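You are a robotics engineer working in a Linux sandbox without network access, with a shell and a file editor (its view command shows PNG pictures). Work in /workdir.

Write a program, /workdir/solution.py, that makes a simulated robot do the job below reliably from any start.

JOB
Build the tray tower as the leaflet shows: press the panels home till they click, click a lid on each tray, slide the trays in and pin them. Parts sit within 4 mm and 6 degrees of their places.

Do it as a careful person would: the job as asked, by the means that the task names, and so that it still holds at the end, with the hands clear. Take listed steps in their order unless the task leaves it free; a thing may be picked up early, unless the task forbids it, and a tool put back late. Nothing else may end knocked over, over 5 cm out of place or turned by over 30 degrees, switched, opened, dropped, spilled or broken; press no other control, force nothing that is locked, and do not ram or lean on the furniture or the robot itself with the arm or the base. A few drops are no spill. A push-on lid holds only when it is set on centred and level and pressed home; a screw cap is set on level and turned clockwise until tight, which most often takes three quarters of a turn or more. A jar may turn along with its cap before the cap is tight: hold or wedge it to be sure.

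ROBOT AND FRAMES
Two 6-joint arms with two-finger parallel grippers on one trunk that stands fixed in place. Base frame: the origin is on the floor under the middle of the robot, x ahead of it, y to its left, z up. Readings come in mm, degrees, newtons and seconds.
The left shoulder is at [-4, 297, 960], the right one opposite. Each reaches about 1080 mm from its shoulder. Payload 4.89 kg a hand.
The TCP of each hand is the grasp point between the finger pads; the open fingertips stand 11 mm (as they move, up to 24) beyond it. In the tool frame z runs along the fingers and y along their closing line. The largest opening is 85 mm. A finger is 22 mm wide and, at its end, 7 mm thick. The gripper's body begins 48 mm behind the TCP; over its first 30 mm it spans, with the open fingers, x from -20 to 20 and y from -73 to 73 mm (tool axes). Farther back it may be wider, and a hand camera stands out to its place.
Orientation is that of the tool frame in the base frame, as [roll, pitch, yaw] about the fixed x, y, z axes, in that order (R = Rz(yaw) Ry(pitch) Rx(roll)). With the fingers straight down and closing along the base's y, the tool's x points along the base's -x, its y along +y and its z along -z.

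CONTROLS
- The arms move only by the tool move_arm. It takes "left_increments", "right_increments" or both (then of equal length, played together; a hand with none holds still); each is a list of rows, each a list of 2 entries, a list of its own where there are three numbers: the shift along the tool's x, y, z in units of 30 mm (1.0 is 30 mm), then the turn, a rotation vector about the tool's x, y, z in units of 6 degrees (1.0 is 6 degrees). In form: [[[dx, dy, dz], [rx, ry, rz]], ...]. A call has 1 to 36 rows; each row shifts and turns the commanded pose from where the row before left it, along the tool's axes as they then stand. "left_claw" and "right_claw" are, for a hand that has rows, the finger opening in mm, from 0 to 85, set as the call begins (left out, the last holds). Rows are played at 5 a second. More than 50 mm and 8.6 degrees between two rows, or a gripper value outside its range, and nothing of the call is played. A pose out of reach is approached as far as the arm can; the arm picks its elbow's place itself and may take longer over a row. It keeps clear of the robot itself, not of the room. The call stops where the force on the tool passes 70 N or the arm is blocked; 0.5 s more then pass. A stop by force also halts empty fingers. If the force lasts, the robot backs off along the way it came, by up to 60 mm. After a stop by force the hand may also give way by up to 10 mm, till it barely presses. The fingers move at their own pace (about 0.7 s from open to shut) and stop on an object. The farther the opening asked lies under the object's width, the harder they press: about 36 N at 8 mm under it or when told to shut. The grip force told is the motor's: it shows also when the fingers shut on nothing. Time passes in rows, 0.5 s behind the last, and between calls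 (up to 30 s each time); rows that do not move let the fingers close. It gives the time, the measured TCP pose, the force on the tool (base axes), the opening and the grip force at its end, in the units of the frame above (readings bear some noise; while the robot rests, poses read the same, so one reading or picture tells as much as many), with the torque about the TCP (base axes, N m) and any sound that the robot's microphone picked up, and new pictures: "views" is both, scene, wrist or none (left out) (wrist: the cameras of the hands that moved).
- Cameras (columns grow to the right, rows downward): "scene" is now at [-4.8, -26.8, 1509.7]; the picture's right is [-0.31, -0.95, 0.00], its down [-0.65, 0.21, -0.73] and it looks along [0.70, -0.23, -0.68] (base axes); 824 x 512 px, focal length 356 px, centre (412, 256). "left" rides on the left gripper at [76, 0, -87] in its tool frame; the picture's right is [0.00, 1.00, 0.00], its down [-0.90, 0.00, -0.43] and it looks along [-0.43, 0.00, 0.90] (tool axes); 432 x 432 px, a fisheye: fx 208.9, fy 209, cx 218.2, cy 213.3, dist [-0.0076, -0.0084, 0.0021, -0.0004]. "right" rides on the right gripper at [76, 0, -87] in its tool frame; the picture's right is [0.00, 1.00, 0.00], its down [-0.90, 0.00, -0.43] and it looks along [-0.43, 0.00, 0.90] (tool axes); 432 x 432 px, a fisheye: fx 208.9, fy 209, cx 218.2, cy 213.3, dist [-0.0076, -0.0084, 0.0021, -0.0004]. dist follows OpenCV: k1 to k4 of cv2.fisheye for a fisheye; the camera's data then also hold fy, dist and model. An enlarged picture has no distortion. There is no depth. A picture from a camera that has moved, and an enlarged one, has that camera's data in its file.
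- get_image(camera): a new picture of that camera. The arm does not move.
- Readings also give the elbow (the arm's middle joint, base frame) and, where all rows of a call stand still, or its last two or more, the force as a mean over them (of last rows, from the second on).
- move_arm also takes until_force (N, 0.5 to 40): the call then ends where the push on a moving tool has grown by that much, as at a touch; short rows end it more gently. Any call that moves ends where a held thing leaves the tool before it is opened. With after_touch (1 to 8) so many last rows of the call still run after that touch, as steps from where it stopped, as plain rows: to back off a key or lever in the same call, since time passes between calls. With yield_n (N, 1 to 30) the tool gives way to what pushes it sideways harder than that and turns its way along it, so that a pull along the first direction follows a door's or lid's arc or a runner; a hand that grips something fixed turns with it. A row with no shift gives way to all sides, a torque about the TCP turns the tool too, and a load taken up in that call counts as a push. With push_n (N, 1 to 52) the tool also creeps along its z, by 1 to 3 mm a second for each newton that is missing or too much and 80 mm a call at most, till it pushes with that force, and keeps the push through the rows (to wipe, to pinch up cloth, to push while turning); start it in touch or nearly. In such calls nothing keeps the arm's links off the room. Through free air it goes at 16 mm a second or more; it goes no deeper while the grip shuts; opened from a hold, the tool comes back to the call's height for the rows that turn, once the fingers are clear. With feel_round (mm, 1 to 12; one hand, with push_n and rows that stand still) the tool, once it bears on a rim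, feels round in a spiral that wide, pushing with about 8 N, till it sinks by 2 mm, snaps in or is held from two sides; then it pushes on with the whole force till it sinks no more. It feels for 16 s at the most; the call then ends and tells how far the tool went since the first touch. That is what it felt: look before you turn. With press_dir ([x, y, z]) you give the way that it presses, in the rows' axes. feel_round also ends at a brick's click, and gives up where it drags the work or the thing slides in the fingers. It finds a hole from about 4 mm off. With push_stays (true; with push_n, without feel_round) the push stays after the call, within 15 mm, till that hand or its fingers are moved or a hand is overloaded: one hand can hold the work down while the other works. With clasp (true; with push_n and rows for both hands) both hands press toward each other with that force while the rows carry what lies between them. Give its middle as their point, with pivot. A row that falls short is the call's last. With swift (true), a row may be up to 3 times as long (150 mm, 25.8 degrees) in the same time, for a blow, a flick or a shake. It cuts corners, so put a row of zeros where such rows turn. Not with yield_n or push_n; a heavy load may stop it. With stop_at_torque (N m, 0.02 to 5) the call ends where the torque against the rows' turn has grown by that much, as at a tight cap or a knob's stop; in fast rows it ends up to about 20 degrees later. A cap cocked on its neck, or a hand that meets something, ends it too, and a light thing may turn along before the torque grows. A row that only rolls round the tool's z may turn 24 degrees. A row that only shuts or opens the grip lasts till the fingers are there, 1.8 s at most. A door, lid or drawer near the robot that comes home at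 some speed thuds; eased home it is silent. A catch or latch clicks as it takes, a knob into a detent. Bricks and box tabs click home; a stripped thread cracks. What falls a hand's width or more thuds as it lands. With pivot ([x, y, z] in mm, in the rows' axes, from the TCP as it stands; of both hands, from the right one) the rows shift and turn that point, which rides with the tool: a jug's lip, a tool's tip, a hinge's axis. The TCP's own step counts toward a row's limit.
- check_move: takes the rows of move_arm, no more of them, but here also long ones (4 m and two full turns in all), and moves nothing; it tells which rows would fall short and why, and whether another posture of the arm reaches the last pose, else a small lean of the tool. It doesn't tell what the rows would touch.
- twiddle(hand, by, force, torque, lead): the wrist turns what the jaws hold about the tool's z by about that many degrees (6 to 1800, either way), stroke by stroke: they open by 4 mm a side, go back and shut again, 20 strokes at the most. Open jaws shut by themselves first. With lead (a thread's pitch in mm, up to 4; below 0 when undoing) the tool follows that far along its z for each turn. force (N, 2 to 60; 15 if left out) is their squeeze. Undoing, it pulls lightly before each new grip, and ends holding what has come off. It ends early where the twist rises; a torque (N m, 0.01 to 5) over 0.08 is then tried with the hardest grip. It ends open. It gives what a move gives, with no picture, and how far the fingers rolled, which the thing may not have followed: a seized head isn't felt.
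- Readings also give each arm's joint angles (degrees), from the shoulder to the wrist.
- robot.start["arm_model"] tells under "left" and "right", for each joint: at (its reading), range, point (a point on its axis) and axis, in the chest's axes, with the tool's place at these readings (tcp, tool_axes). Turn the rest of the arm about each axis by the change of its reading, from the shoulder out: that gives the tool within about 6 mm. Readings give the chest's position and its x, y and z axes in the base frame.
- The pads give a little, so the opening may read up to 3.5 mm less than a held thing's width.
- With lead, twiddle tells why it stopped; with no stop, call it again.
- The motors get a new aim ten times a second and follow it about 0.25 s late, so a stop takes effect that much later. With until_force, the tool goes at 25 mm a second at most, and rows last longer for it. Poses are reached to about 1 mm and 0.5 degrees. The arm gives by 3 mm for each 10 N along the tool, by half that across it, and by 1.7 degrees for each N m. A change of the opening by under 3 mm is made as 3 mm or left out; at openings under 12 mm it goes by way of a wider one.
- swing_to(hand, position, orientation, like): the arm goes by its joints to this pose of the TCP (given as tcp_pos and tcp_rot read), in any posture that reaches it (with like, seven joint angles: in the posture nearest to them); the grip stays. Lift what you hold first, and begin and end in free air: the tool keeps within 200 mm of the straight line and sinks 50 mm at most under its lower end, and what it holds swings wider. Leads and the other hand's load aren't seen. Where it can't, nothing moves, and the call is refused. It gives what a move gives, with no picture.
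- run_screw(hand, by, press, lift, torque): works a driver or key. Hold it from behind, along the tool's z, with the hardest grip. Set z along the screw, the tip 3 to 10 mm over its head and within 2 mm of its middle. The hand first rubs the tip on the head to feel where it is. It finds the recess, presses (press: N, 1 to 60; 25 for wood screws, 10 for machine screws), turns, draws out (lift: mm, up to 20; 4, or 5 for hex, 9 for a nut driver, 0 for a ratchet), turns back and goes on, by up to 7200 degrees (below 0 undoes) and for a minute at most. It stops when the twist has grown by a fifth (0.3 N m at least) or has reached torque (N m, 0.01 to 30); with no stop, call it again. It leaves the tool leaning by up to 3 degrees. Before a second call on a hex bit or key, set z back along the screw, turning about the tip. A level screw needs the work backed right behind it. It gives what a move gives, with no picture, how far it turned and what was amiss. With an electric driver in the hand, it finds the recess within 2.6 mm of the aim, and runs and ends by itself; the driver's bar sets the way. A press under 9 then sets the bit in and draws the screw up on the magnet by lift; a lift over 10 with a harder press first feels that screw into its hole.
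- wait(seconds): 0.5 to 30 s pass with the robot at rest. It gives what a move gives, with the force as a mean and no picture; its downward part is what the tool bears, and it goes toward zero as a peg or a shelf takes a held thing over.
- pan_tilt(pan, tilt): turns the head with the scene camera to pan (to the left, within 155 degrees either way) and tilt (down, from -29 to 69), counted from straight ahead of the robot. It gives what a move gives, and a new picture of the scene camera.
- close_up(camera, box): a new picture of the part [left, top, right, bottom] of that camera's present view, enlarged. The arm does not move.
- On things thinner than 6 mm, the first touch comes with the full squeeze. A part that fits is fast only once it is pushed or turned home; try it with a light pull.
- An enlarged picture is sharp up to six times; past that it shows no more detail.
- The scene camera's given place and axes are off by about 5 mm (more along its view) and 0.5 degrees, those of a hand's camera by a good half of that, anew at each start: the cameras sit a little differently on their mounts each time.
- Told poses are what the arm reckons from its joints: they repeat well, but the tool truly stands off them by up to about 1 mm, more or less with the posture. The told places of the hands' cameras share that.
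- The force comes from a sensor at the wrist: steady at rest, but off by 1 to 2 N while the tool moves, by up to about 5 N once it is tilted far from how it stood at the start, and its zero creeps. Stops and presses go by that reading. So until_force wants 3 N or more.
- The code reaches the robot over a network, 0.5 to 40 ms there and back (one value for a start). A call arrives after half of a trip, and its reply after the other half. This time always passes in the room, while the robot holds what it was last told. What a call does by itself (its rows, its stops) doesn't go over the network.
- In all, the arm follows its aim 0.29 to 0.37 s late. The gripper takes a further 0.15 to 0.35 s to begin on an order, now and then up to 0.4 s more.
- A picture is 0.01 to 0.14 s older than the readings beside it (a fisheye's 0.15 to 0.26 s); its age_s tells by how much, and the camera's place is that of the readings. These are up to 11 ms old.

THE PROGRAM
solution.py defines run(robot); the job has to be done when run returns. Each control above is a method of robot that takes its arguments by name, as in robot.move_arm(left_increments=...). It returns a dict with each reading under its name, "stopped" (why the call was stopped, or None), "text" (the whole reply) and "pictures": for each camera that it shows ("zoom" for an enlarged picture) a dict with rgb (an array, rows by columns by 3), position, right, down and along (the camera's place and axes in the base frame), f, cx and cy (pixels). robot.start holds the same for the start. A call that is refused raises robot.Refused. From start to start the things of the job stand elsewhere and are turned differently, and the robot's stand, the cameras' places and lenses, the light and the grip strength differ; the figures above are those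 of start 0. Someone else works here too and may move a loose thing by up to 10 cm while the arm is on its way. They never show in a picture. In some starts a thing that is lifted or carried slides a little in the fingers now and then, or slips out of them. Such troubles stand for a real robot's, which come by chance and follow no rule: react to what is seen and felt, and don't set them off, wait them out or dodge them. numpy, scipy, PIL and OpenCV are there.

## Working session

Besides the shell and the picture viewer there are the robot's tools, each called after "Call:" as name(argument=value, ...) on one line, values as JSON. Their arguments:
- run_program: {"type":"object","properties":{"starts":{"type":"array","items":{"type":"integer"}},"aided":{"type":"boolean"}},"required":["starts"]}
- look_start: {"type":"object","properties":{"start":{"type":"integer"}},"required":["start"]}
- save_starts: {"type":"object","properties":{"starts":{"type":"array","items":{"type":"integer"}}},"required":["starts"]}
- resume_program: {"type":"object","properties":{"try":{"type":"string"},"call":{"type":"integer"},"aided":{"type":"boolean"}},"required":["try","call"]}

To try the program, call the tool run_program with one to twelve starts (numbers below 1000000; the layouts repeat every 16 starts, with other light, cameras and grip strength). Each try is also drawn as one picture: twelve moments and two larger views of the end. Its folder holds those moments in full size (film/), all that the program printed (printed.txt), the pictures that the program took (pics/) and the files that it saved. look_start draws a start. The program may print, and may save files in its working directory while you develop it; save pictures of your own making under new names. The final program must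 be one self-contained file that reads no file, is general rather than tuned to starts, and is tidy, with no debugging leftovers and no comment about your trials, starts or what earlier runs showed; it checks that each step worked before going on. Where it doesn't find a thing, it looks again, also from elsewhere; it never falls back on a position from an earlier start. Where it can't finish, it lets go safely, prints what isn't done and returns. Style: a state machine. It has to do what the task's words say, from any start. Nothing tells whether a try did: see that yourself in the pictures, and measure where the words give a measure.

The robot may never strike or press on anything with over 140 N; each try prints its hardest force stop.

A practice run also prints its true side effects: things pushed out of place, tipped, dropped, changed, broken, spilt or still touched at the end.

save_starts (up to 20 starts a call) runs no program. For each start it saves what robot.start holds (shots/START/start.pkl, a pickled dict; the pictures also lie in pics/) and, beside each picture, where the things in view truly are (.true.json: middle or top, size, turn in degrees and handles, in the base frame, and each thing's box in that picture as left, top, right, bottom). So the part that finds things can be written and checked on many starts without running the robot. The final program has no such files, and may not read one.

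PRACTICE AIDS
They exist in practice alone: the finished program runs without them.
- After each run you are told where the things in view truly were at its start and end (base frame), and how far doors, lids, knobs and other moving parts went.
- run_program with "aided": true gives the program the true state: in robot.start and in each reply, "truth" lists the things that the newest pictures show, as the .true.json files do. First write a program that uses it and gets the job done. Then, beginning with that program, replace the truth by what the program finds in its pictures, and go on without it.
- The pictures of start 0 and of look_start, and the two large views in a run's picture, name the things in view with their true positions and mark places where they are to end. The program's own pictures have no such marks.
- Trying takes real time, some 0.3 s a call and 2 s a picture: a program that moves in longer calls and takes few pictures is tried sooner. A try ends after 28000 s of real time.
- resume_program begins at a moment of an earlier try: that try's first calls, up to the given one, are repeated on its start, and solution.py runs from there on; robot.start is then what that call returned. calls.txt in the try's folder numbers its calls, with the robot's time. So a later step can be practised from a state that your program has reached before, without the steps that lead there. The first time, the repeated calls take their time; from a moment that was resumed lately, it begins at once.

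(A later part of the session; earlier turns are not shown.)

```bash
cd /workdir && cat src/e_survey.py; cat dev/dbg.py; cat dev/lg.sh; cat dev/drop.py; ls dev
```

```text
# ---------------------------------------------------------------- finding things

COLOURS = {  # against the table, as logs: red over green, blue over green, brightness; the play in hue and brightness
    "white": (-0.13, 0.13, 0.65, 0.14, 0.38), "wood": (-0.03, -0.08, 0.36, 0.08, 0.25),
    "grey": (-0.16, 0.18, -0.05, 0.11, 0.55), "black": (-0.10, 0.11, -1.10, 0.30, 0.55),
    "steel": (-0.13, 0.13, 0.10, 0.14, 0.70), "teal": (-0.88, 0.13, -0.50, 0.45, 1.00),
    "purple": (0.30, 0.80, -0.20, 0.38, 0.80), "green": (-1.03, -0.42, -0.40, 0.38, 0.80),
    "yellow": (0.06, -1.20, 0.00, 0.70, 0.80), "red": (1.18, 0.24, -0.60, 0.60, 0.80),
    "blue": (-0.58, 0.87, -0.30, 0.45, 0.80), "brown": (0.00, 0.00, -0.10, 0.09, 0.35),
}


def levelled(place):
    return flat(place[0, 3], place[1, 3], TABLE_HEIGHT, heading(place))


def grounded(place, eye):
    """The pose moved along the line of sight until it stands on the table."""
    way = place[:3, 3] - eye
    return levelled(shift(*(way * (TABLE_HEIGHT - place[2, 3]) / way[2])) @ place)


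class Plan:
    """A picture redrawn as a level plane seen from above: rows run along the frame's x, columns along its y."""

    def __init__(self, picture, frame, xs, ys, step, blockers=()):
        self.frame, self.step = frame @ shift(xs[0], ys[0]), step
        grid = np.stack(np.meshgrid(np.arange(0, xs[1] - xs[0], step), np.arange(0, ys[1] - ys[0], step), [0.0],
                                    indexing="ij"), axis=-1)[:, :, 0]
        self.picture, self.points = picture, apply(self.frame, grid)
        pixels = picture.project(self.points)
        self.logs = np.log(picture.sample(pixels) + 10)
        self.seen = picture.inside(pixels) & ~self.behind(blockers)

    def behind(self, blockers):
        """Where the robot or one of the boxes hides the plane."""
        rows, columns, _ = self.points.shape
        return self.picture.hidden(self.points[::3, ::3], blockers).repeat(3, 0).repeat(3, 1)[:rows, :columns]

    def place(self, row, column, yaw):
        return self.frame @ flat(row * self.step, column * self.step, 0, yaw)


def find_table(pictures, facing):
    """The table's frame: origin at its front corner by the wall, x to the back, y to the left."""
    step = 5.0
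    depth, width = (int(size / step) for size in TABLE_SIZE)
    plans = [Plan(picture, flat(0, 0, TABLE_HEIGHT, facing), (-400, 1900), (-1150, 1150), step) for picture in pictures]
    middle = (plans[0].seen.shape[1] / 2, plans[0].seen.shape[0] / 2)

    def attempt(yaw):
        warp = cv2.getRotationMatrix2D(middle, -yaw, 1)
        sides = []
        for axis, length in ((0, width), (1, depth)):
            clear = 0
            for plan in plans:
                logs = cv2.warpAffine(plan.logs, warp, plan.seen.shape[::-1])
                seen = cv2.warpAffine(plan.seen.astype(np.float32), warp, plan.seen.shape[::-1]) > 0.99
                change = np.roll(logs, -1, axis) - np.roll(logs, 1, axis)
                change = np.clip(change, -0.25, 0.25) * (np.roll(seen, -1, axis) & np.roll(seen, 1, axis))[..., None]
                mean = cv2.blur(change, (length, 1) if axis == 0 else (1, length), anchor=(0, 0),
                                borderType=cv2.BORDER_CONSTANT)
                clear = clear + np.stack([mean.mean(axis=-1), 2 * (mean[..., 2] - mean[..., 0])])
            sides.append(np.sqrt(np.abs(clear)) * np.sign(clear))
        across, along = sides
        score = (across[0, :-depth, :-width] + np.abs(across[0, depth:, :-width]) / 2
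                 - along[0, :-depth, :-width] + along[1, :-depth, width:])
        row, column = np.unravel_index(np.argmax(score), score.shape)
        x, y = cv2.invertAffineTransform(warp) @ (column, row, 1)
        return score[row, column], yaw, plans[0].place(y, x, yaw)

    _, rough, _ = max((attempt(yaw) for yaw in np.arange(-44, 45, 2.0)), key=lambda found: found[0])
    score, _, frame = max((attempt(rough + yaw) for yaw in np.arange(-1, 1.1, 0.5)), key=lambda found: found[0])
    return frame, score


class Finder:
    """Looks all over the table in one picture: first for a part's colours, then for its edges."""

    def __init__(self, picture, table, blockers, step=4.0, size=TABLE_SIZE):
        self.picture, self.table, self.blockers, self.step, self.size = picture, table, blockers, step, size
        self.plans = {}
        plan = self.plan(0)
        front = slice(0, len(plan.seen) * 3 // 5)
        bare = plan.logs[front][plan.seen[front]]
        self.ground = np.median(bare, axis=0) if len(bare) else np.zeros(3)

    def plan(self, height):
        if height not in self.plans:
            self.plans[height] = Plan(self.picture, self.table @ shift(z=height), (0, self.size[0]),
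                                      (0, self.size[1]), self.step, self.blockers)
        return self.plans[height]

    def likeness(self, colour, height):
        """How much each spot at a height looks like the colour, and whether it is in view."""
        plan = self.plan(height)
        red, green, blue = np.moveaxis(plan.logs - self.ground, -1, 0)
        reddish, bluish, bright, hue_play, bright_play = COLOURS[colour]
        off = (((red - green - reddish) ** 2 + (blue - green - bluish) ** 2) / hue_play ** 2
               + ((red + green + blue) / 3 - bright) ** 2 / bright_play ** 2)
        return np.dstack([plan.seen / (1 + off ** 3), plan.seen]).astype(np.float32)

    def signs(self, colour):
        """From -1 to 1: how much each spot speaks for the colour. The pin's colours show against what is round them."""
        plan, likeness = self.plan(0), self.likeness(colour, 0)[..., 0]
        if colour in ("steel", "black"):
            channel, span = (2, 18) if colour == "steel" else (0, 46)
            levels = (45 * plan.logs[..., channel]).astype(np.uint8)
            darker = cv2.medianBlur(levels, int(span / self.step) | 1).astype(np.float32) - levels
            likeness = np.abs(darker) / 10 if colour == "steel" else cv2.blur(darker, (5, 5)) * likeness / 24
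        return (2 * np.clip(likeness, 0, 1) - 1) * plan.seen

    def sections(self, members):
        """Level cuts through the coloured boxes, as masks round the origin, by colour and height."""
        cuts = []
        for shape, offset in members:
            for box, colour in shape.coloured:
                corners = box.placed(offset).wire(1000)
                low, high = corners.min(axis=0), corners.max(axis=0)
                if np.prod(high[:2] - low[:2]) > 100 and min(box.half) > 0.9:
                    shares = (0.5,) if high[2] - low[2] < 60 else (0.3, 0.8)
                    cuts += [(4 * round((low[2] + share * (high[2] - low[2])) / 4), colour, low[:2], high[:2])
                             for share in shares]
        half = int(max(np.linalg.norm(np.maximum(-low, high)) for _, _, low, high in cuts) / self.step) + 6
        ticks = self.step * np.arange(-half, half + 1)
        masks = {}
        for height, colour, low, high in sorted(cuts, key=lambda cut: cut[0]):
            rows, columns = (np.clip(np.minimum(ticks - low[i], high[i] - ticks) / self.step + 0.5, 0, 1)
                             for i in (0, 1))
            mask = np.outer(rows, columns).astype(np.float32)
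            for key in masks:
                if key[0] != colour:
                    masks[key] *= 1 - mask
            masks[colour, height] = np.maximum(masks.get((colour, height), 0), mask)
        return masks

    def guesses(self, members, count, swing):
        """The poses at which the colours fit best, each with its score."""
        masks = self.sections(members)
        areas = {key: mask.sum() for key, mask in masks.items()}
        main = max(areas, key=areas.get)
        whole = np.maximum.reduce(list(masks.values()))
        ring = cv2.dilate(whole, np.ones((9, 9))) - cv2.dilate(whole, np.ones((5, 5)))
        weights = {key: np.sqrt(area) for key, area in areas.items() if area > 3}
        terms = [(self.likeness(*key), masks[key], weight / sum(weights.values())) for key, weight in weights.items()]
        terms.append((self.likeness(*main), ring, -0.7))
        yaws = np.arange(-swing, swing, 10 if len(whole) < 80 else 5)
        scores = np.zeros((len(yaws),) + self.plan(0).seen.shape, np.float32)
        for score, yaw in zip(scores, yaws):
            warp = cv2.getRotationMatrix2D(((len(whole) - 1) / 2,) * 2, float(yaw), 1)
            for likeness, mask, weight in terms:
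                sums = cv2.filter2D(likeness, -1, cv2.warpAffine(mask / mask.sum(), warp, mask.shape),
                                    borderType=cv2.BORDER_CONSTANT)
                score += weight * sums[..., 0] / np.maximum(sums[..., 1], 0.7)
        for _ in range(count):
            index, row, column = np.unravel_index(np.argmax(scores), scores.shape)
            yield scores[index, row, column], self.plan(0).place(row, column, yaws[index])
            scores[np.abs(wrap(yaws - yaws[index])) < 35, max(row - 7, 0):row + 8, max(column - 7, 0):column + 9] = -1

    def find(self, members, last=None, count=4, swing=180):
        """The pose at which the shapes stand on the table, or None. last is where they stood before."""
        length = np.ptp(members[0][0].wire, axis=0)
        tries = [(score, place, (14, max(14, length[1] / 10), 4, 0.3, 0.3, 9))
                 for score, place in self.guesses(members, count, swing) if score > 0.3]
        if last is not None and len(members) > 2:
            tries += [(0.3, shift(x, y) @ levelled(last) @ turn("z", yaw), (26, 26, 3, 0.3, 0.3, 14))
                      for x, y, yaw in itertools.product(range(-90, 91, 45), range(-90, 91, 45), (0, 25, -25))]
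        best, best_mark = None, 0.0
        for score, place, play in tries:
            if Boxes(self.blockers).clearance(place[None, None, :3, 3])[0] < 10:
                continue
            fit = Fit(members, place, self.picture, play, self.blockers)
            mark = 2 * fit.match + score
            if fit.match > 0.65 and fit.silhouette > 30 and mark > best_mark:
                best, best_mark = grounded(fit.place, self.picture.eye), mark
        return best


def skin(members, count):
    """Spots all over the coloured faces of joined shapes: places, normals times area, and colours."""
    faces = [(box.placed(offset), colour, axis, side) for shape, offset in members for box, colour in shape.coloured
             for axis in range(3) for side in (1, -1)]
    areas = np.cumsum([4 * np.prod(box.half) / box.half[axis] for box, _, axis, _ in faces])
    solids = Boxes(box.placed(offset) for shape, offset in members for box in shape.boxes)
    spots = []
    for number in np.arange(count) + 0.5:
        box, colour, axis, side = faces[np.searchsorted(areas, areas[-1] * number / count)]
        local = 2 * (number * np.array([0.819, 0.671, 0.550]) % 1) - 1
        local[axis] = side
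        place, normal = apply(box.frame, local * box.half), side * box.frame[:3, axis]
        if solids.clearance((place + normal)[None, None])[0] > 0:
            spots.append((place, normal * areas[-1] / count, colour))
    return [np.array(column) for column in zip(*spots)]


class Swarm:
    """Finds a fallen part, in whatever attitude: many poses vie to cover the most of its colours in all pictures.

    Where other things stand, its colours prove little; behind tall ones their lack proves nothing, nor do posters.
    """

    STEP = 2.0
    AREA = TABLE_SIZE

    def __init__(self, members, pictures, table, others, posters):
        self.table, self.chance = table, np.random.default_rng(0)
        self.spots, self.normals, colours = skin(members, 160)
        palette, self.colours = np.unique(colours, return_inverse=True)
        tall = [box for box in others if box.wire(1000)[:, 2].max() > TABLE_HEIGHT + 40]
        self.views = []
        for picture in pictures:
            finder = Finder(picture, table, posters, self.STEP, self.AREA)
            plan = finder.plan(0)
            signs = np.clip([finder.signs(colour) for colour in palette],
                            plan.behind(tall) - 1.0, 1 - 0.7 * plan.behind(others))
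            self.views.append((apply(inv(table), picture.eye), np.pad(signs, ((0, 0), (1, 1), (1, 1)))))

    def signs(self, view, points, colours):
        """From -1 to 1: how much the picture speaks for these colours at the points, given in the table's frame."""
        eye, signs = view
        ways = points - eye
        cells = (eye[:2] - ways[..., :2] * eye[2] / np.minimum(ways[..., 2:], -1)) / self.STEP + 1.5
        cells = np.clip(cells, 0, np.array(signs.shape[1:]) - 1).astype(int)
        return np.where(points[..., 2] < -3, -1.0, signs[colours, cells[..., 0], cells[..., 1]])

    def scores(self, turns, places):
        axes = turns.as_matrix().transpose(0, 2, 1)
        points, normals = self.spots @ axes + places[:, None], self.normals @ axes
        total = 0
        for view in self.views:
            to_eye = view[0] - points
            sizes = np.maximum(dot(normals, to_eye), 0) / dot(to_eye, to_eye) ** 1.5
            cover = dot(sizes, self.signs(view, points, self.colours))
            total += np.sign(cover) * np.sqrt(np.abs(cover))
        return total

    def seeds(self, count):
        """Random poses, each of which puts one spot of the part where all pictures show that spot's colour."""
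        points = self.chance.uniform(0, self.AREA + (110,), (600000, 3))
        spots = self.chance.integers(len(self.spots), size=len(points))
        support = sum(self.signs(view, points, self.colours[spots]) for view in self.views)
        best = np.argsort(-support)[:count // 5].repeat(5)
        turns = Rotation.from_quat(self.chance.normal(size=(len(best), 4)))
        return turns, points[best] - turns.apply(self.spots[spots[best]])

    def poses(self, count):
        """The best poses, in the room's frame."""
        turns, places = self.seeds(10000)
        scores = self.scores(turns, places)
        for size, spread in zip(np.geomspace(2000, 40, 24).astype(int), np.geomspace(20, 2, 24)):
            best = np.argsort(-scores)[:size]
            turns, places, scores = turns[best], places[best], scores[best]
            for _ in range(min(2000 // size, 10) + 1):
                pivots = self.spots[self.chance.integers(len(self.spots), size=size)]
                steps = self.chance.normal(size=(size, 6)) * self.chance.uniform(0, spread, (size, 1))
                new_turns = Rotation.from_rotvec(steps[:, 3:], degrees=True) * turns
                new_places = places + steps[:, :3] + turns.apply(pivots) - new_turns.apply(pivots)
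                new_scores = self.scores(new_turns, new_places)
                better = (new_scores > scores)[:, None]
                turns = Rotation.from_quat(np.where(better, new_turns.as_quat(), turns.as_quat()))
                places, scores = np.where(better, new_places, places), np.maximum(scores, new_scores)
        found = []
        for i in np.argsort(-scores):
            place = self.table @ pose(turns[i].as_matrix(), places[i])
            spots = apply(place, self.spots)
            if all(cdist(spots, apply(other, self.spots)).min(axis=1).max() > 15 for other in found):
                found.append(place)
        return found[:count]


class PinSwarm(Swarm):
    """The pin is too thin to be hit upon by chance, and may roll to the next table."""

    AREA = (TABLE_SIZE[0], TABLE_SIZE[1] + 100)

    def seeds(self, count):
        """Poses in all directions round the spots that look the most like its head."""
        points = self.chance.uniform(0, self.AREA + (PIN_LENGTH,), (1500000, 3))
        support = sum(self.signs(view, points, self.colours[np.argmax(self.spots[:, 2])]) for view in self.views)
        points = points[np.argsort(-support)[:3000]]
        heads = []
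        while len(points) and len(heads) < 8:
            near = np.linalg.norm(points - points[0], axis=1) < 20
            heads.append(points[near][:20].mean(axis=0))
            points = points[~near]
        heads = np.repeat(heads, count // 2, axis=0)
        turns = Rotation.from_quat(self.chance.normal(size=(len(heads), 4)))
        return turns, heads - turns.apply((0, 0, PIN_LENGTH - PIN_HEAD / 2))


import pickle, time as _t
np.set_printoptions(precision=2, suppress=True, linewidth=220)
_n = [0]
import builtins as _b
def _log(*a):
    with open('log.txt', 'a') as f: _b.print(*a, file=f)
def print(*a, **k):
    _log(*a)
    _n.append(0)
    if len(_n) < 8 or 'Not done' in str(a[0]) or 'is built' in str(a[0]): _b.print(*a)
_truth=[None]
_NAMES={'back':'tower back','purple':'purple tower side','teal':'teal tower side','top':'tower top','pin':'locking pin','base':'tower base','lid':'tray lid',**{c:c+' drill tray' for c in TRAYS}}
def _miss(name, place):
    k=name.split()[0]; w=SHAPES[k].wire; c=apply(place,(w.min(0)+w.max(0))/2)
    ts=[t for t in (_truth[0] or []) if t['name']==_NAMES[k]]
    if not ts: return None,None
    t=min(ts,key=lambda t:np.linalg.norm(t['centre']-c)); return t['centre']-c,t
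def debug(*a, fit=None, held=None):
    if held is not None and _truth[0]:
        d0,t=_miss(a[1],held[0]@held[1]); d1,_=_miss(a[1],fit.place)
        if t: a+=('TRUE-prior',(d0@held[0][:3,:3]).round(1),'-fit',(d1@held[0][:3,:3]).round(1),'tilt',t['tilt'],round(float(slant(fit.place)),1))
    tag = ''
    if fit is not None:
        pic = fit.pictures[0]
        if not hasattr(pic, 'tag'):
            _n[0] += 1; pic.tag = _n[0]; pic.fits = []
        pic.fits.append(dict(name=a[:2], place=fit.place, members=[(next((k for k, v in SHAPES.items() if v is s), None) or next(k + '*' for k, v in FALLEN_SHAPES.items() if v is s), o) for s, o in fit.members],
                             blockers=[(b.frame, b.half) for b in fit.blockers], play=fit.play, mount=fit.mount, prior=getattr(fit, 'prior', None), held=held, truth=_truth[0]))
        d = {k: v for k, v in pic.__dict__.items() if k != 'boxes'}
        d['rgb'] = pic.rgb.astype('uint8'); d['boxes'] = [(b.frame, b.half) for b in pic.boxes]
        pickle.dump(d, open(f'f{pic.tag:03d}.pkl', 'wb')); tag = f'#{pic.tag}.{len(pic.fits)-1}'
    _log('  ', *[f'{x:.2f}' if isinstance(x, (float, np.floating)) else x for x in a], tag)
_fi = Fit.__init__
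def _init(self, members, place, *a, **k):
    self.prior = place; _fi(self, members, place, *a, **k)
Fit.__init__ = _init
_call = Link.call
def _c(self, control, **k):
    r = _call(self, control, **k)
    if r.get('truth'): _truth[0]=r['truth']['things'] if isinstance(r['truth'],dict) else r['truth']
    ex = [l for l in r['text'].split('\n') if l.startswith('heard')]
    if ex or (r.get('stopped') and 'until_force' not in k): _log('     *', control, r.get('stopped'), ex)
    return r
Link.call = _c
_nm = Planner.next_move
def _next(self, name):
    m = _nm(self, name); _n[0] += 1
    st = {t.name: dict(offset=t.offset, parent=t.parent and t.parent.name, doubt=t.doubt, fallen=t.fallen, fitted=t.fitted, last=t.last) for t in self.room.things + [self.room.table]}
    pickle.dump((name, st, [(h.rest, h.aim, h.calibrated, h.usable) for h in self.hands], self.favourite.name), open(f'p{_n[0]:03d}.pkl', 'wb'))
    if m is None: _log('   noplan', f'p{_n[0]:03d}')
    return m
Planner.next_move = _next
#!/bin/bash
# lg.sh RUN : the log without routine lines
cut -c1-${W:-190} /workdir/runs/$1/log.txt | sed 's/np.float64//g; s/\([0-9]\.[0-9][0-9]\)[0-9]*/\1/g' | grep -v "^   \(cal\|find\|table\|locate\|holder\|down\|press\|grip\|lift\|anyhow\|slide\|--\|midway\|calibrated\) \|^ *$"


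# dev: induced drops.  DROPS: name -> list of path lengths (mm) after which the thing is let go
DROPS = {}
_play = Hand.play
def _dplay(self, path, gap=None, still=1, free=True, **o):
    path = list(path)
    if self.load is not getattr(self, '_held', None):
        self._held, self._way = self.load, 0.0
        key = self.load and (self.load.name if self.load.name in DROPS else self.load.kind)
        self._limit = DROPS[key].pop(0) if DROPS.get(key) else None
    if self.load and self._limit is not None and gap is None:
        last = self.aim
        for i, tool in enumerate(path):
            self._way += np.linalg.norm(tool[:3, 3] - last[:3, 3]); last = tool
            if self._way > self._limit:
                if i > 1: _play(self, path[:i - 1], still=0, free=False)
                w = self.gap
                _play(self, path[max(i - 1, 0):i + 3], gap=w + 5, still=2)
                _play(self, [], gap=0)
                _log('   DROP', self.load.name, self._limit, self.place[:3, 3])
                self._limit = None
                return 'the held thing left the tool (induced)'
    return _play(self, path, gap, still, free, **o)
Hand.play = _dplay
S.py
b2.pkl
b2.py
b3.py
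b4.py
bench.py
c1.py
d1.py
d2.py
dbg.py
drop.py
drop1.py
drop2.py
drop3.py
drop4.py
e1.py
e2.py
e3.py
e4.py
e5.py
e6.py
e7.py
e8.py
fall.py
final.py
flip.py
hold.py
lg.sh
meas.py
mid.py
mont.py
nodbg.py
rect.py
show.py
sol_015.py
sol_016.py
sol_017.py
sol_024.py
stat0.pkl
stat1.pkl
stat10.pkl
stat11.pkl
stat12.pkl
stat13.pkl
stat14.pkl
stat15.pkl
stat2.pkl
stat3.pkl
stat4.pkl
stat5.pkl
stat6.pkl
stat7.pkl
stat8.pkl
stat9.pkl
sub.py
sw.pkl
sw.py
sw2.py
t1.py
t2.py
t3.py
t47.py
t5.py
tables.pkl
tfall.py
tfind.py
tload.py
topv.py
tplan.py
util.py
v.py
world.py
x2.py
x3.py
x4.py
xlib.py
z.py
```

```bash
cd /workdir && ls runs/026_start68/pics/*.png | tail -28 | xargs -n1 basename | tr '\n' ' '; cat dev/mont.py; cat dev/util.py; cat dev/tplan.py; cat dev/drop2.py dev/drop3.py dev/drop4.py; cat dev/final.py
```

```text
334_zoom.png 336_zoom.png 354_zoom.png 356_zoom.png 375_zoom.png 377_zoom.png 393_zoom.png 395_zoom.png 407_zoom.png 418_zoom.png 420_zoom.png 435_right.png 437_right.png 439_right.png 441_right.png 444_zoom.png 446_zoom.png 448_zoom.png 450_right.png 453_right.png 456_right.png 459_right.png 462_zoom.png 464_right.png 467_right.png 472_right.png 476_right.png 479_right.png import sys,pickle,numpy as np
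from PIL import Image, ImageDraw
def load(f):
    if f.endswith('.pkl'): return Image.fromarray(pickle.load(open(f,'rb'))['rgb'])
    return Image.open(f).convert('RGB')
def mont(files,out,cols=3,scale=1.0,gamma=1.0):
    ims=[load(f) if isinstance(f,str) else f for f in files]
    ims=[i.resize((int(i.width*scale),int(i.height*scale)),Image.LANCZOS) for i in ims]
    w=max(i.width for i in ims);h=max(i.height for i in ims)
    W=Image.new('RGB',(w*min(cols,len(ims)),h*((len(ims)+cols-1)//cols)))
    for k,i in enumerate(ims):
        if gamma!=1: i=Image.fromarray((255*(np.array(i)/255.)**gamma).astype('uint8'))
        W.paste(i,((k%cols)*w,(k//cols)*h))
        if isinstance(files[k],str): ImageDraw.Draw(W).text(((k%cols)*w+3,(k//cols)*h+3),files[k].split('/')[-1],fill=(255,255,0))
    W.save(out)
if __name__=='__main__':
    mont(sys.argv[4:],'m0.png',int(sys.argv[1]),float(sys.argv[2]),float(sys.argv[3]))
import sys,time,pickle,json,glob; sys.path.insert(0,'/workdir/dev')
from S import *; import S
from xlib import tcp, down
from rect import loadp, rect; from mont import mont; from show import overlay
from PIL import Image, ImageDraw
np.set_printoptions(precision=2,suppress=True,linewidth=170)
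def start(s): return pickle.load(open(f'/workdir/shots/{s}/start.pkl','rb'))
def truth(s):
    T={}
    for c in ['scene','left','right']:
        for t in json.load(open(f'/workdir/shots/{s}/pics/000_{c}.true.json'))['things']: T[(t['name'],tuple(t['centre']))]=t
    return list(T.values())
from world import *
class FakeRobot:
    Refused=RuntimeError
    def __init__(s,st): s.start=st
def statics(s):
    import os
    fn=f'/workdir/dev/stat{s}.pkl'
    if os.path.exists(fn): return pickle.load(open(fn,'rb'))
    d=zp(s+16,'zoom'); p=pic(d,arms(s)); L=layout(s); A=[];B=[]
    for n in (*TRAYS,'base','top'):
        f=Fit([(SHAPES[n],EYE)],L[n],p,(30,30,8,.1,.1,4))
        if f.quality>.6: A.append(L[n][:3,3]); B.append(p.project(f.place[:3,3]))
    def res(x):
        p.frame=p.told@from_twist(x); return np.r_[(p.project(np.array(A))-B).ravel(),x/[5,5,12,.5,.5,.5]*.5]
    res(least_squares(res,np.zeros(6)).x)
    T=Fit([(SHAPES['table'],EYE)],d['table'],p,(25,25,.1,.1,.1,2)).place
    bl=[b.placed(v,2) for k,v in L.items() for b in SHAPES[k.rstrip('0123')].boxes]+[b.placed(L['rack']@IN_HOLDER[n],4) for n in PANELS for b in SHAPES[n].boxes]
    G=Finder(p,T,bl).find([(SHAPES['leaflet'],EYE)],swing=35)
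    if G is None: print('no leaflet',s); G=T@flat(455,480,0,0)
    pickle.dump((T,G),open(fn,'wb')); return T,G
def world(s):
    link=Link(FakeRobot(start(s))); parts=make_parts(); room=Room(list(parts.values()))
    T,G=statics(s); room.table.put(T); parts['leaflet'].put(G)
    for k,v in layout(s).items(): parts[k if k[:3]!='lid' else f'lid {int(k[3])+1}'].put(v)
    hands=[Hand(h,link,room) for h in HANDS]; hands[0].other,hands[1].other=hands[::-1]
    return link,parts,room,hands
def describe(m,pl):
    t=m.thing.place@m.grasp.tool; lean=np.degrees(np.arcsin(-m.grasp.tool[2,0]))
    where=m.seat.parent.name if m.seat.parent else 'TABLE(%.0f,%.0f)'%(np.linalg.norm(m.seat.offset[:2,3]-m.thing.place[:2,3]),wrap(heading(m.seat.offset)-heading(m.thing.place)))
    return f"{m.thing.name}>{where} {m.hand.name[0]} w{m.grasp.width} l{lean:.0f} m{min(pl.pick_margin(m.hand,m.thing,m.grasp),99):.0f}/{min(pl.seat_margin(m.hand,m.thing,m.grasp,m.seat),99):.0f}"
def why(room,hand,tool,gap,load=None,beside=(),skip=None):
    j,sp,b=hand.arm.solve(tool[None]); lo,hi=hand.arm.limits.T; ot=apply(inv(room.table.place),b[0,:,:3]); r=b[0,:,3]
    t=dict(joint=3*np.minimum(j-lo-4,hi-j-4).min(),reach=sp[0]-7,swing=3*(62-abs(j[0,4]-90)),wall=(ot[:,1]-r-7).min(),tab=(ot[:,2]-r-12).min())
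    if min(t.values())>-25:
        t['bare']=room.margin(hand,[tool],gap,load,ignore=room.things)
        for x in room.things:
            m=room.margin(hand,[tool],gap,load,ignore=[y for y in room.things if y is not x],beside=beside)
            if m<t['bare'] and x is not skip: t[x.name]=m
    k=min(t,key=t.get); return f'{k}{t[k]:.0f}'
def explain(pl,name):
    t=pl.parts[name]; room=pl.room
    if name in TRAYS and not t.children: t=[x for x in room.standing() if x.kind=='lid'][0]
    name=t.name; print(name,'open',pl.stands_well(pl.base,0),'at',apply(inv(room.table.place),t.place[:3,3]),heading(inv(room.table.place)@t.place))
    for h in pl.hands:
        print(h.name,' '.join(f'w{g.width}l{g.lean}:{why(room,h,t.place@g.tool,g.opening,beside=t.family(),skip=t)}' for g in grasps_of(t) if g.lean in (0,20,40,-20,-40) and (h is pl.favourite)))
if __name__=='__main__':
  for s in map(int,sys.argv[1:]):
    link,parts,room,hands=world(s); T=room.table.place
    for h,out,off,z in ((hands[0],380,55 if heading(T)>20 else 30,1200),(hands[1],380,8,1200)):
        P=flat(h.foot[0],h.foot[1],z,heading(T)+off)@shift(x=out); y=apply(inv(T),P[:3,3])[1]; P=T@shift(y=max(0,230-y))@inv(T)@P
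        h.rests_at(shift(*P[:3,3])@pointing(heading(T))); h.aim=h.rest
    pl=Planner(room,parts,hands); pl.favourite=min(hands,key=lambda h:np.linalg.norm(h.foot-apply(T,(200,330,0)))); pl.favourite.calibrated=True; out=[]; t0=time.time()
    for name in (*PANELS,'top',*TRAYS,'pin'):
        for k in range(6):
            t1=time.time(); m=pl.next_move(name)
            if m is None: explain(pl,name); out.append(f'{name} NONE!!!'); parts[name].put(IN_TOWER[name],parts['base']); parts[name].fitted=True; break
            ok=room.route(m.hand,m.hand.aim,shift(z=HOVER)@m.thing.place@m.grasp.tool,m.grasp.opening,None)
            out.append(describe(m,pl)+('' if ok else ' NOWAY!!!')+(f' [{time.time()-t1:.0f}s]' if time.time()-t1>3 else ''))
            m.thing.put(m.seat.offset,m.seat.parent); pl.favourite=m.hand; m.hand.calibrated=True; m.hand.other.aim=m.hand.other.rest; m.hand.aim=m.seat.place(m.seat.way_out)@m.grasp.tool
            if m.seat.parent is parts['base']: m.thing.fitted=True; break
    print(s,f'{time.time()-t0:.0f}s','; '.join(out),flush=True)


# dev: panels only, each dropped once
STEPS = PANELS + ("top",)
def run(robot):
    rng = np.random.default_rng(int(robot.start['pictures']['scene']['rgb'].sum()) % 100000)
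    for name in PANELS:
        DROPS[name] = [rng.choice([rng.uniform(35, 55), rng.uniform(55, 110), rng.uniform(110, 250)])]
    _log(DROPS)
    Builder(robot).run()


# dev: whole job; the pin, one tray and one lid are dropped
def run(robot):
    rng = np.random.default_rng(int(robot.start['pictures']['scene']['rgb'].sum()) % 100000)
    d = lambda: rng.choice([rng.uniform(35, 55), rng.uniform(55, 110), rng.uniform(110, 300)])
    DROPS['pin'] = [rng.uniform(45, 200), d()]
    DROPS[TRAYS[rng.integers(4)]] = [d()]
    DROPS['lid'] = [d()]
    _log(DROPS)
    Builder(robot).run()


# dev: panels and pin only, each dropped once (the pin goes into the bare base)
STEPS = PANELS + ("top", "pin")
def run(robot):
    rng = np.random.default_rng(int(robot.start['pictures']['scene']['rgb'].sum()) % 100000)
    for name in PANELS:
        DROPS[name] = [rng.choice([rng.uniform(35, 55), rng.uniform(55, 110), rng.uniform(110, 250)])]
    DROPS['pin'] = [rng.uniform(45, 200)]
    _log(DROPS)
    Builder(robot).run()
"""final.py [out]: src without the debug calls"""
import ast,glob,sys,re,collections
src=''.join(open(f).read() for f in sorted(glob.glob('/workdir/src/*.py')))
lines=src.split('\n'); drop=set()
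for n in ast.walk(ast.parse(src)):
    if isinstance(n,ast.Expr) and isinstance(n.value,ast.Call) and getattr(n.value.func,'id','')=='debug':
        drop|=set(range(n.lineno-1,n.end_lineno))
text='\n'.join(l for i,l in enumerate(lines) if i not in drop)
open(sys.argv[1] if len(sys.argv)>1 else '/workdir/solution.py','w').write(text)
tree=ast.parse(text)
for i,l in enumerate(text.split('\n')):
    if len(l)>120: print('long',len(l),l.strip()[:60])
words=collections.Counter(re.findall(r'[A-Za-z_]\w*',text))
print('once:',sorted({x for n in ast.walk(tree) for x in [getattr(n,'name',None) or (isinstance(n,ast.Name) and isinstance(n.ctx,ast.Store) and n.id) or (isinstance(n,ast.Attribute) and isinstance(n.ctx,ast.Store) and n.attr)] if x and words[x]==1}))
for f in ast.walk(tree):
    if isinstance(f,ast.FunctionDef):
        st={n.id for n in ast.walk(f) if isinstance(n,ast.Name) and isinstance(n.ctx,ast.Store)}|{a.arg for a in f.args.args}
        ld={n.id for n in ast.walk(f) if isinstance(n,ast.Name) and isinstance(n.ctx,ast.Load)}
        if st-ld-{'_','self'}: print('unused in',f.name,st-ld-{'_','self'})
import builtins
glob_={n.id for n in ast.walk(tree) if isinstance(n,ast.Name) and isinstance(n.ctx,ast.Store)}|{getattr(n,'name',None) for n in ast.walk(tree)}|{n.asname for n in ast.walk(tree) if isinstance(n,ast.alias)}|{n.arg for n in ast.walk(tree) if isinstance(n,ast.arg)}|set(dir(builtins))
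print('undefined:',{n.id for n in ast.walk(tree) if isinstance(n,ast.Name)}-glob_, len(text.split('\n')),'lines')
```

```bash
cd /workdir && cat src/d_arm.py; cat src/a_geometry.py
```

```text
# ---------------------------------------------------------------- the shape of the robot

HANDS = ("left", "right")
CAMERA_TILT = 25.5
CAMERA = shift(76.4, 0, -86.4) @ turn("y", -CAMERA_TILT) @ turn("z", 90)
OPEN = 85.0


def fingertip(gap):
    """How far the fingertips stand beyond the TCP at this opening."""
    return 11 + 0.95 * (np.sqrt(57.15 ** 2 - (gap / 2 - 5) ** 2) - 43.1)


def gripper_boxes(gap):
    """The gripper in the tool frame; the first two boxes are the finger pads."""
    tip, half = fingertip(gap), gap / 2
    pads, rest = [], []
    for side in (1, -1):
        pads.append(Box((-11, 11), (side * half, side * (half + 7.5)), (tip - 38, tip)))
        rest.append(Box((-8, 8), (side * (half + 7), side * (half + 14)), (tip - 41, tip - 6)))
        rest.append(Box((-14, 14), (side * (half + 2), side * (half + 33)), (tip - 56, tip - 40)))
        for near, far in (((half + 8, tip - 47), (13, -80)), ((half + 26, tip - 50), (half / 3 + 50, tip - 101))):
            dy, dz = side * (far[0] - near[0]), far[1] - near[1]
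            link = shift(0, side * near[0], near[1]) @ turn("x", np.degrees(np.arctan2(dz, dy)))
            rest.append(Box((-19, 19), (-5, np.hypot(dy, dz) + 5), (-7, 7), link))
    rest += [Box((-8, 8), (-27, 27), (-70, -48)), Box((-15, 15), (-27, 27), (-70, -54)),
             Box((-18, 18), (-41, 41), (-100, -66)),
             Box((-37, 37), (-26, 26), (-150, -99)), Box((-26, 26), (-37, 37), (-150, -99)),
             Box((-56, -32), (-17, 17), (-127, -83))]
    camera = Box((-14, 14), (-13, 13), (-29, -1), CAMERA)
    return pads + rest + [camera]


def ball_chain(start, end, radius, count):
    share = np.linspace(0, 1, count)[:, None]
    centres = start[..., None, :] * (1 - share) + end[..., None, :] * share
    return np.concatenate([centres, np.full(centres.shape[:-1] + (1,), float(radius))], axis=-1)


class Arm:
    """Closed-form kinematics of one arm in its elbow-up posture. The left arm is worked out in a mirror."""

    def __init__(self, model, chest):
        points, axes = np.array(model["point"]), np.array(model["axis"])
        self.mirror = np.array([1, -np.sign(points[0, 1]), 1])
        self.foot = (points[0] + chest) * self.mirror
        across = axes[1]
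        level = points - np.outer(points @ across, across)
        self.upper = np.linalg.norm(level[3] - level[1])
        self.fore = np.linalg.norm(level[4] - level[3])
        self.offsets = np.abs((points[[1, 4, 5]] - points[0]) @ across)
        self.wrist = abs((points[6] - points[5]) @ axes[5])
        self.hand = abs((np.array(model["tcp"]) - points[5]) @ axes[6])
        self.limits = np.array(model["range"])[[0, 1, 3, 4, 5, 6]]

    def solve(self, tools):
        """For tool poses: the joint angles, the reach to spare, and balls (x, y, z, radius) that fill the links."""
        x_axis, z_axis, tcp = (tools[..., :3, i] * self.mirror for i in (0, 2, 3))
        centre = tcp - self.hand * z_axis
        span = centre - self.foot
        flat_span = np.maximum(np.hypot(span[..., 0], span[..., 1]), self.offsets[2] + 1)
        pan = np.arctan2(span[..., 1], span[..., 0]) - np.arcsin(self.offsets[2] / flat_span)
        ahead = np.stack([np.cos(pan), np.sin(pan), 0 * pan], axis=-1)
        inward = np.cross(UP, ahead)
        link = unit(np.cross(z_axis, inward))
        wrist = centre - self.wrist * link - self.offsets[2] * inward
        out, up = dot(wrist - self.foot, ahead), (wrist - self.foot)[..., 2]
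        length = np.hypot(out, up)
        cosine = (length ** 2 - self.upper ** 2 - self.fore ** 2) / (2 * self.upper * self.fore)
        bend = np.arccos(np.clip(cosine, -1, 1))
        lift = np.arctan2(out, up) - np.arctan2(self.fore * np.sin(bend), self.upper + self.fore * np.cos(bend))
        pitch = lift + bend + np.arctan2(link[..., 2], dot(link, ahead))
        swing = np.arccos(np.clip(dot(z_axis, inward), -1, 1))
        roll = np.arctan2(dot(np.cross(-link, x_axis), z_axis), dot(-link, x_axis))
        joints = np.degrees(np.stack([pan, lift, bend, pitch, swing, roll], axis=-1))
        elbow = self.foot + self.upper * (np.sin(lift)[..., None] * ahead + np.cos(lift)[..., None] * UP)
        shoulder_in, fore_in, wrist_in = (offset * inward for offset in self.offsets)
        balls = np.concatenate([
            ball_chain(self.foot + shoulder_in, elbow + shoulder_in, 58, 8),
            ball_chain(elbow + 25 * inward, elbow + 145 * inward, 62, 3),
            ball_chain(elbow + fore_in, wrist + fore_in, 43, 10),
            ball_chain(wrist - 13 * inward, wrist + wrist_in, 45, 5),
            ball_chain(wrist + wrist_in - 15 * link, centre, 44, 4),
            ball_chain(centre - 20 * z_axis, centre + 80 * z_axis, 43, 5)], axis=-2)
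        balls[..., :3] *= self.mirror
        return joints, self.upper + self.fore - length, balls
"""Builds the tray tower: back, sides, top, four lidded trays and the locking pin.

Lengths are in mm, angles in degrees, forces in N. A pose is a 4 x 4 matrix.
"""
import copy
import itertools
import time
from collections import Counter, namedtuple
from contextlib import contextmanager, suppress
from enum import Enum, auto
from functools import lru_cache

import cv2
import numpy as np
from scipy.optimize import least_squares
from scipy.spatial.distance import cdist
from scipy.spatial.transform import Rotation

# ---------------------------------------------------------------- geometry

EYE = np.eye(4)
AXES = np.eye(3)


def pose(rotation=AXES, position=(0, 0, 0)):
    matrix = np.eye(4)
    matrix[:3, :3] = rotation
    matrix[:3, 3] = position
    return matrix


def shift(x=0.0, y=0.0, z=0.0):
    return pose(position=(x, y, z))


def turn(axis, degrees):
    c, s = np.cos(np.radians(degrees)), np.sin(np.radians(degrees))
    i, j = {"x": (1, 2), "y": (2, 0), "z": (0, 1)}[axis]
    matrix = np.eye(4)
    matrix[i, i] = matrix[j, j] = c
    matrix[j, i], matrix[i, j] = s, -s
    return matrix


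inv = np.linalg.inv


def squared(matrix):
    """The same pose, rid of rounding errors."""
    return pose(Rotation.from_matrix(matrix[:3, :3]).as_matrix(), matrix[:3, 3])


def apply(matrix, points):
    return np.asarray(points, float) @ matrix[:3, :3].T + matrix[:3, 3]


def from_twist(twist):
    """The pose for three shifts and a rotation vector."""
    return pose(Rotation.from_rotvec(twist[3:], degrees=True).as_matrix(), twist[:3])


def to_twist(matrix):
    return np.r_[matrix[:3, 3], Rotation.from_matrix(matrix[:3, :3]).as_rotvec(degrees=True)]


def difference(a, b):
    """The distance and the angle between two poses."""
    twist = to_twist(inv(a) @ b)
    return np.linalg.norm(twist[:3]), np.linalg.norm(twist[3:])


def heading(matrix):
    return np.degrees(np.arctan2(matrix[1, 0], matrix[0, 0]))


def slant(matrix):
    """How far a part's z axis is from the vertical."""
    return np.degrees(np.arccos(np.clip(matrix[2, 2], -1, 1)))


def flat(x, y, z, yaw):
    return shift(x, y, z) @ turn("z", yaw)


def wrap(degrees):
    return (degrees + 180) % 360 - 180


def unit(vectors):
    vectors = np.asarray(vectors, float)
    return vectors / np.maximum(np.linalg.norm(vectors, axis=-1, keepdims=True), 1e-9)


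def dot(a, b):
    return np.einsum("...i,...i", a, b)


def pointing(yaw, lean=0.0):
    """A tool turned so that its camera trails the heading yaw and its fingers lean ahead."""
    return turn("z", yaw) @ turn("y", 180 - lean)


class Box:
    def __init__(self, xs, ys, zs, frame=EYE):
        limits = np.sort(np.array([xs, ys, zs], float), axis=1)
        self.half = (limits[:, 1] - limits[:, 0]) / 2
        self.frame = frame @ pose(position=limits.mean(axis=1))

    def placed(self, frame, grow=0.0):
        box = copy.copy(self)
        box.half, box.frame = self.half + grow, frame @ self.frame
        return box

    def wire(self, spacing):
        """Points along the twelve edges."""
        ticks = [np.linspace(-1, 1, max(2, int(np.ceil(2 * h / spacing)) + 1)) for h in self.half]
        grid = np.array(list(itertools.product(*ticks)))
        return apply(self.frame, grid[(np.abs(grid) == 1).sum(axis=1) >= 2] * self.half)


class Boxes:
    """Several boxes, stacked so that they can be tested all at once."""

    def __init__(self, boxes):
        boxes = list(boxes)
        frames = np.array([box.frame for box in boxes]).reshape(-1, 4, 4)
        self.axes, self.centres = frames[:, :3, :3], frames[:, :3, 3]
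        self.halves = np.array([box.half for box in boxes]).reshape(-1, 3)
        self.extents = (np.abs(self.axes) @ self.halves[..., None])[..., 0]

    def near(self, groups, reach):
        """The pairs of a group of points and a box that may come within reach of each other."""
        columns = groups.transpose(0, 2, 1)
        low, high = columns.min(axis=2, initial=np.inf) - reach, columns.max(axis=2, initial=-np.inf) + reach
        return np.nonzero(np.all((self.centres - self.extents < high[:, None])
                                 & (self.centres + self.extents > low[:, None]), axis=2))

    def clearance(self, groups, radii=0.0, reach=30.0):
        """For each group of points, the gap from balls round them to the nearest box, up to reach."""
        group, box = self.near(groups, reach + np.max(radii))
        local = self.axes[box].transpose(0, 2, 1) @ (groups[group] - self.centres[box, None]).transpose(0, 2, 1)
        over = np.abs(local) - self.halves[box, :, None]
        gaps = np.sqrt(np.sum(np.maximum(over, 0) ** 2, axis=1)) + np.minimum(over.max(axis=1), 0) - radii
        least = np.full(len(groups), reach)
        np.minimum.at(least, group, gaps.min(axis=1, initial=reach))
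        return least

    def crossed(self, starts, ends):
        """Which of the straight lines run through any of the boxes."""
        hit = np.zeros(starts.shape[:-1], bool)
        for i in self.near(np.vstack([starts.reshape(-1, 3), ends.reshape(-1, 3)])[None], 0)[1]:
            start, way = (starts - self.centres[i]) @ self.axes[i], (ends - starts) @ self.axes[i]
            way = np.where(np.abs(way) < 1e-9, 1e-9, way)
            middle, half = -start / way, self.halves[i] / np.abs(way)
            hit |= np.maximum((middle - half).max(axis=-1), 0) < np.minimum((middle + half).min(axis=-1), 1)
        return hit
```

```bash
cd /workdir && P=runs/026_start68/pics; python3 dev/mont.py 4 0.75 0.75 $P/354_zoom.png $P/356_zoom.png $P/375_zoom.png $P/377_zoom.png $P/393_zoom.png $P/395_zoom.png $P/407_zoom.png $P/418_zoom.png $P/420_zoom.png $P/444_zoom.png $P/446_zoom.png $P/448_zoom.png
```

```text
(no output)
```

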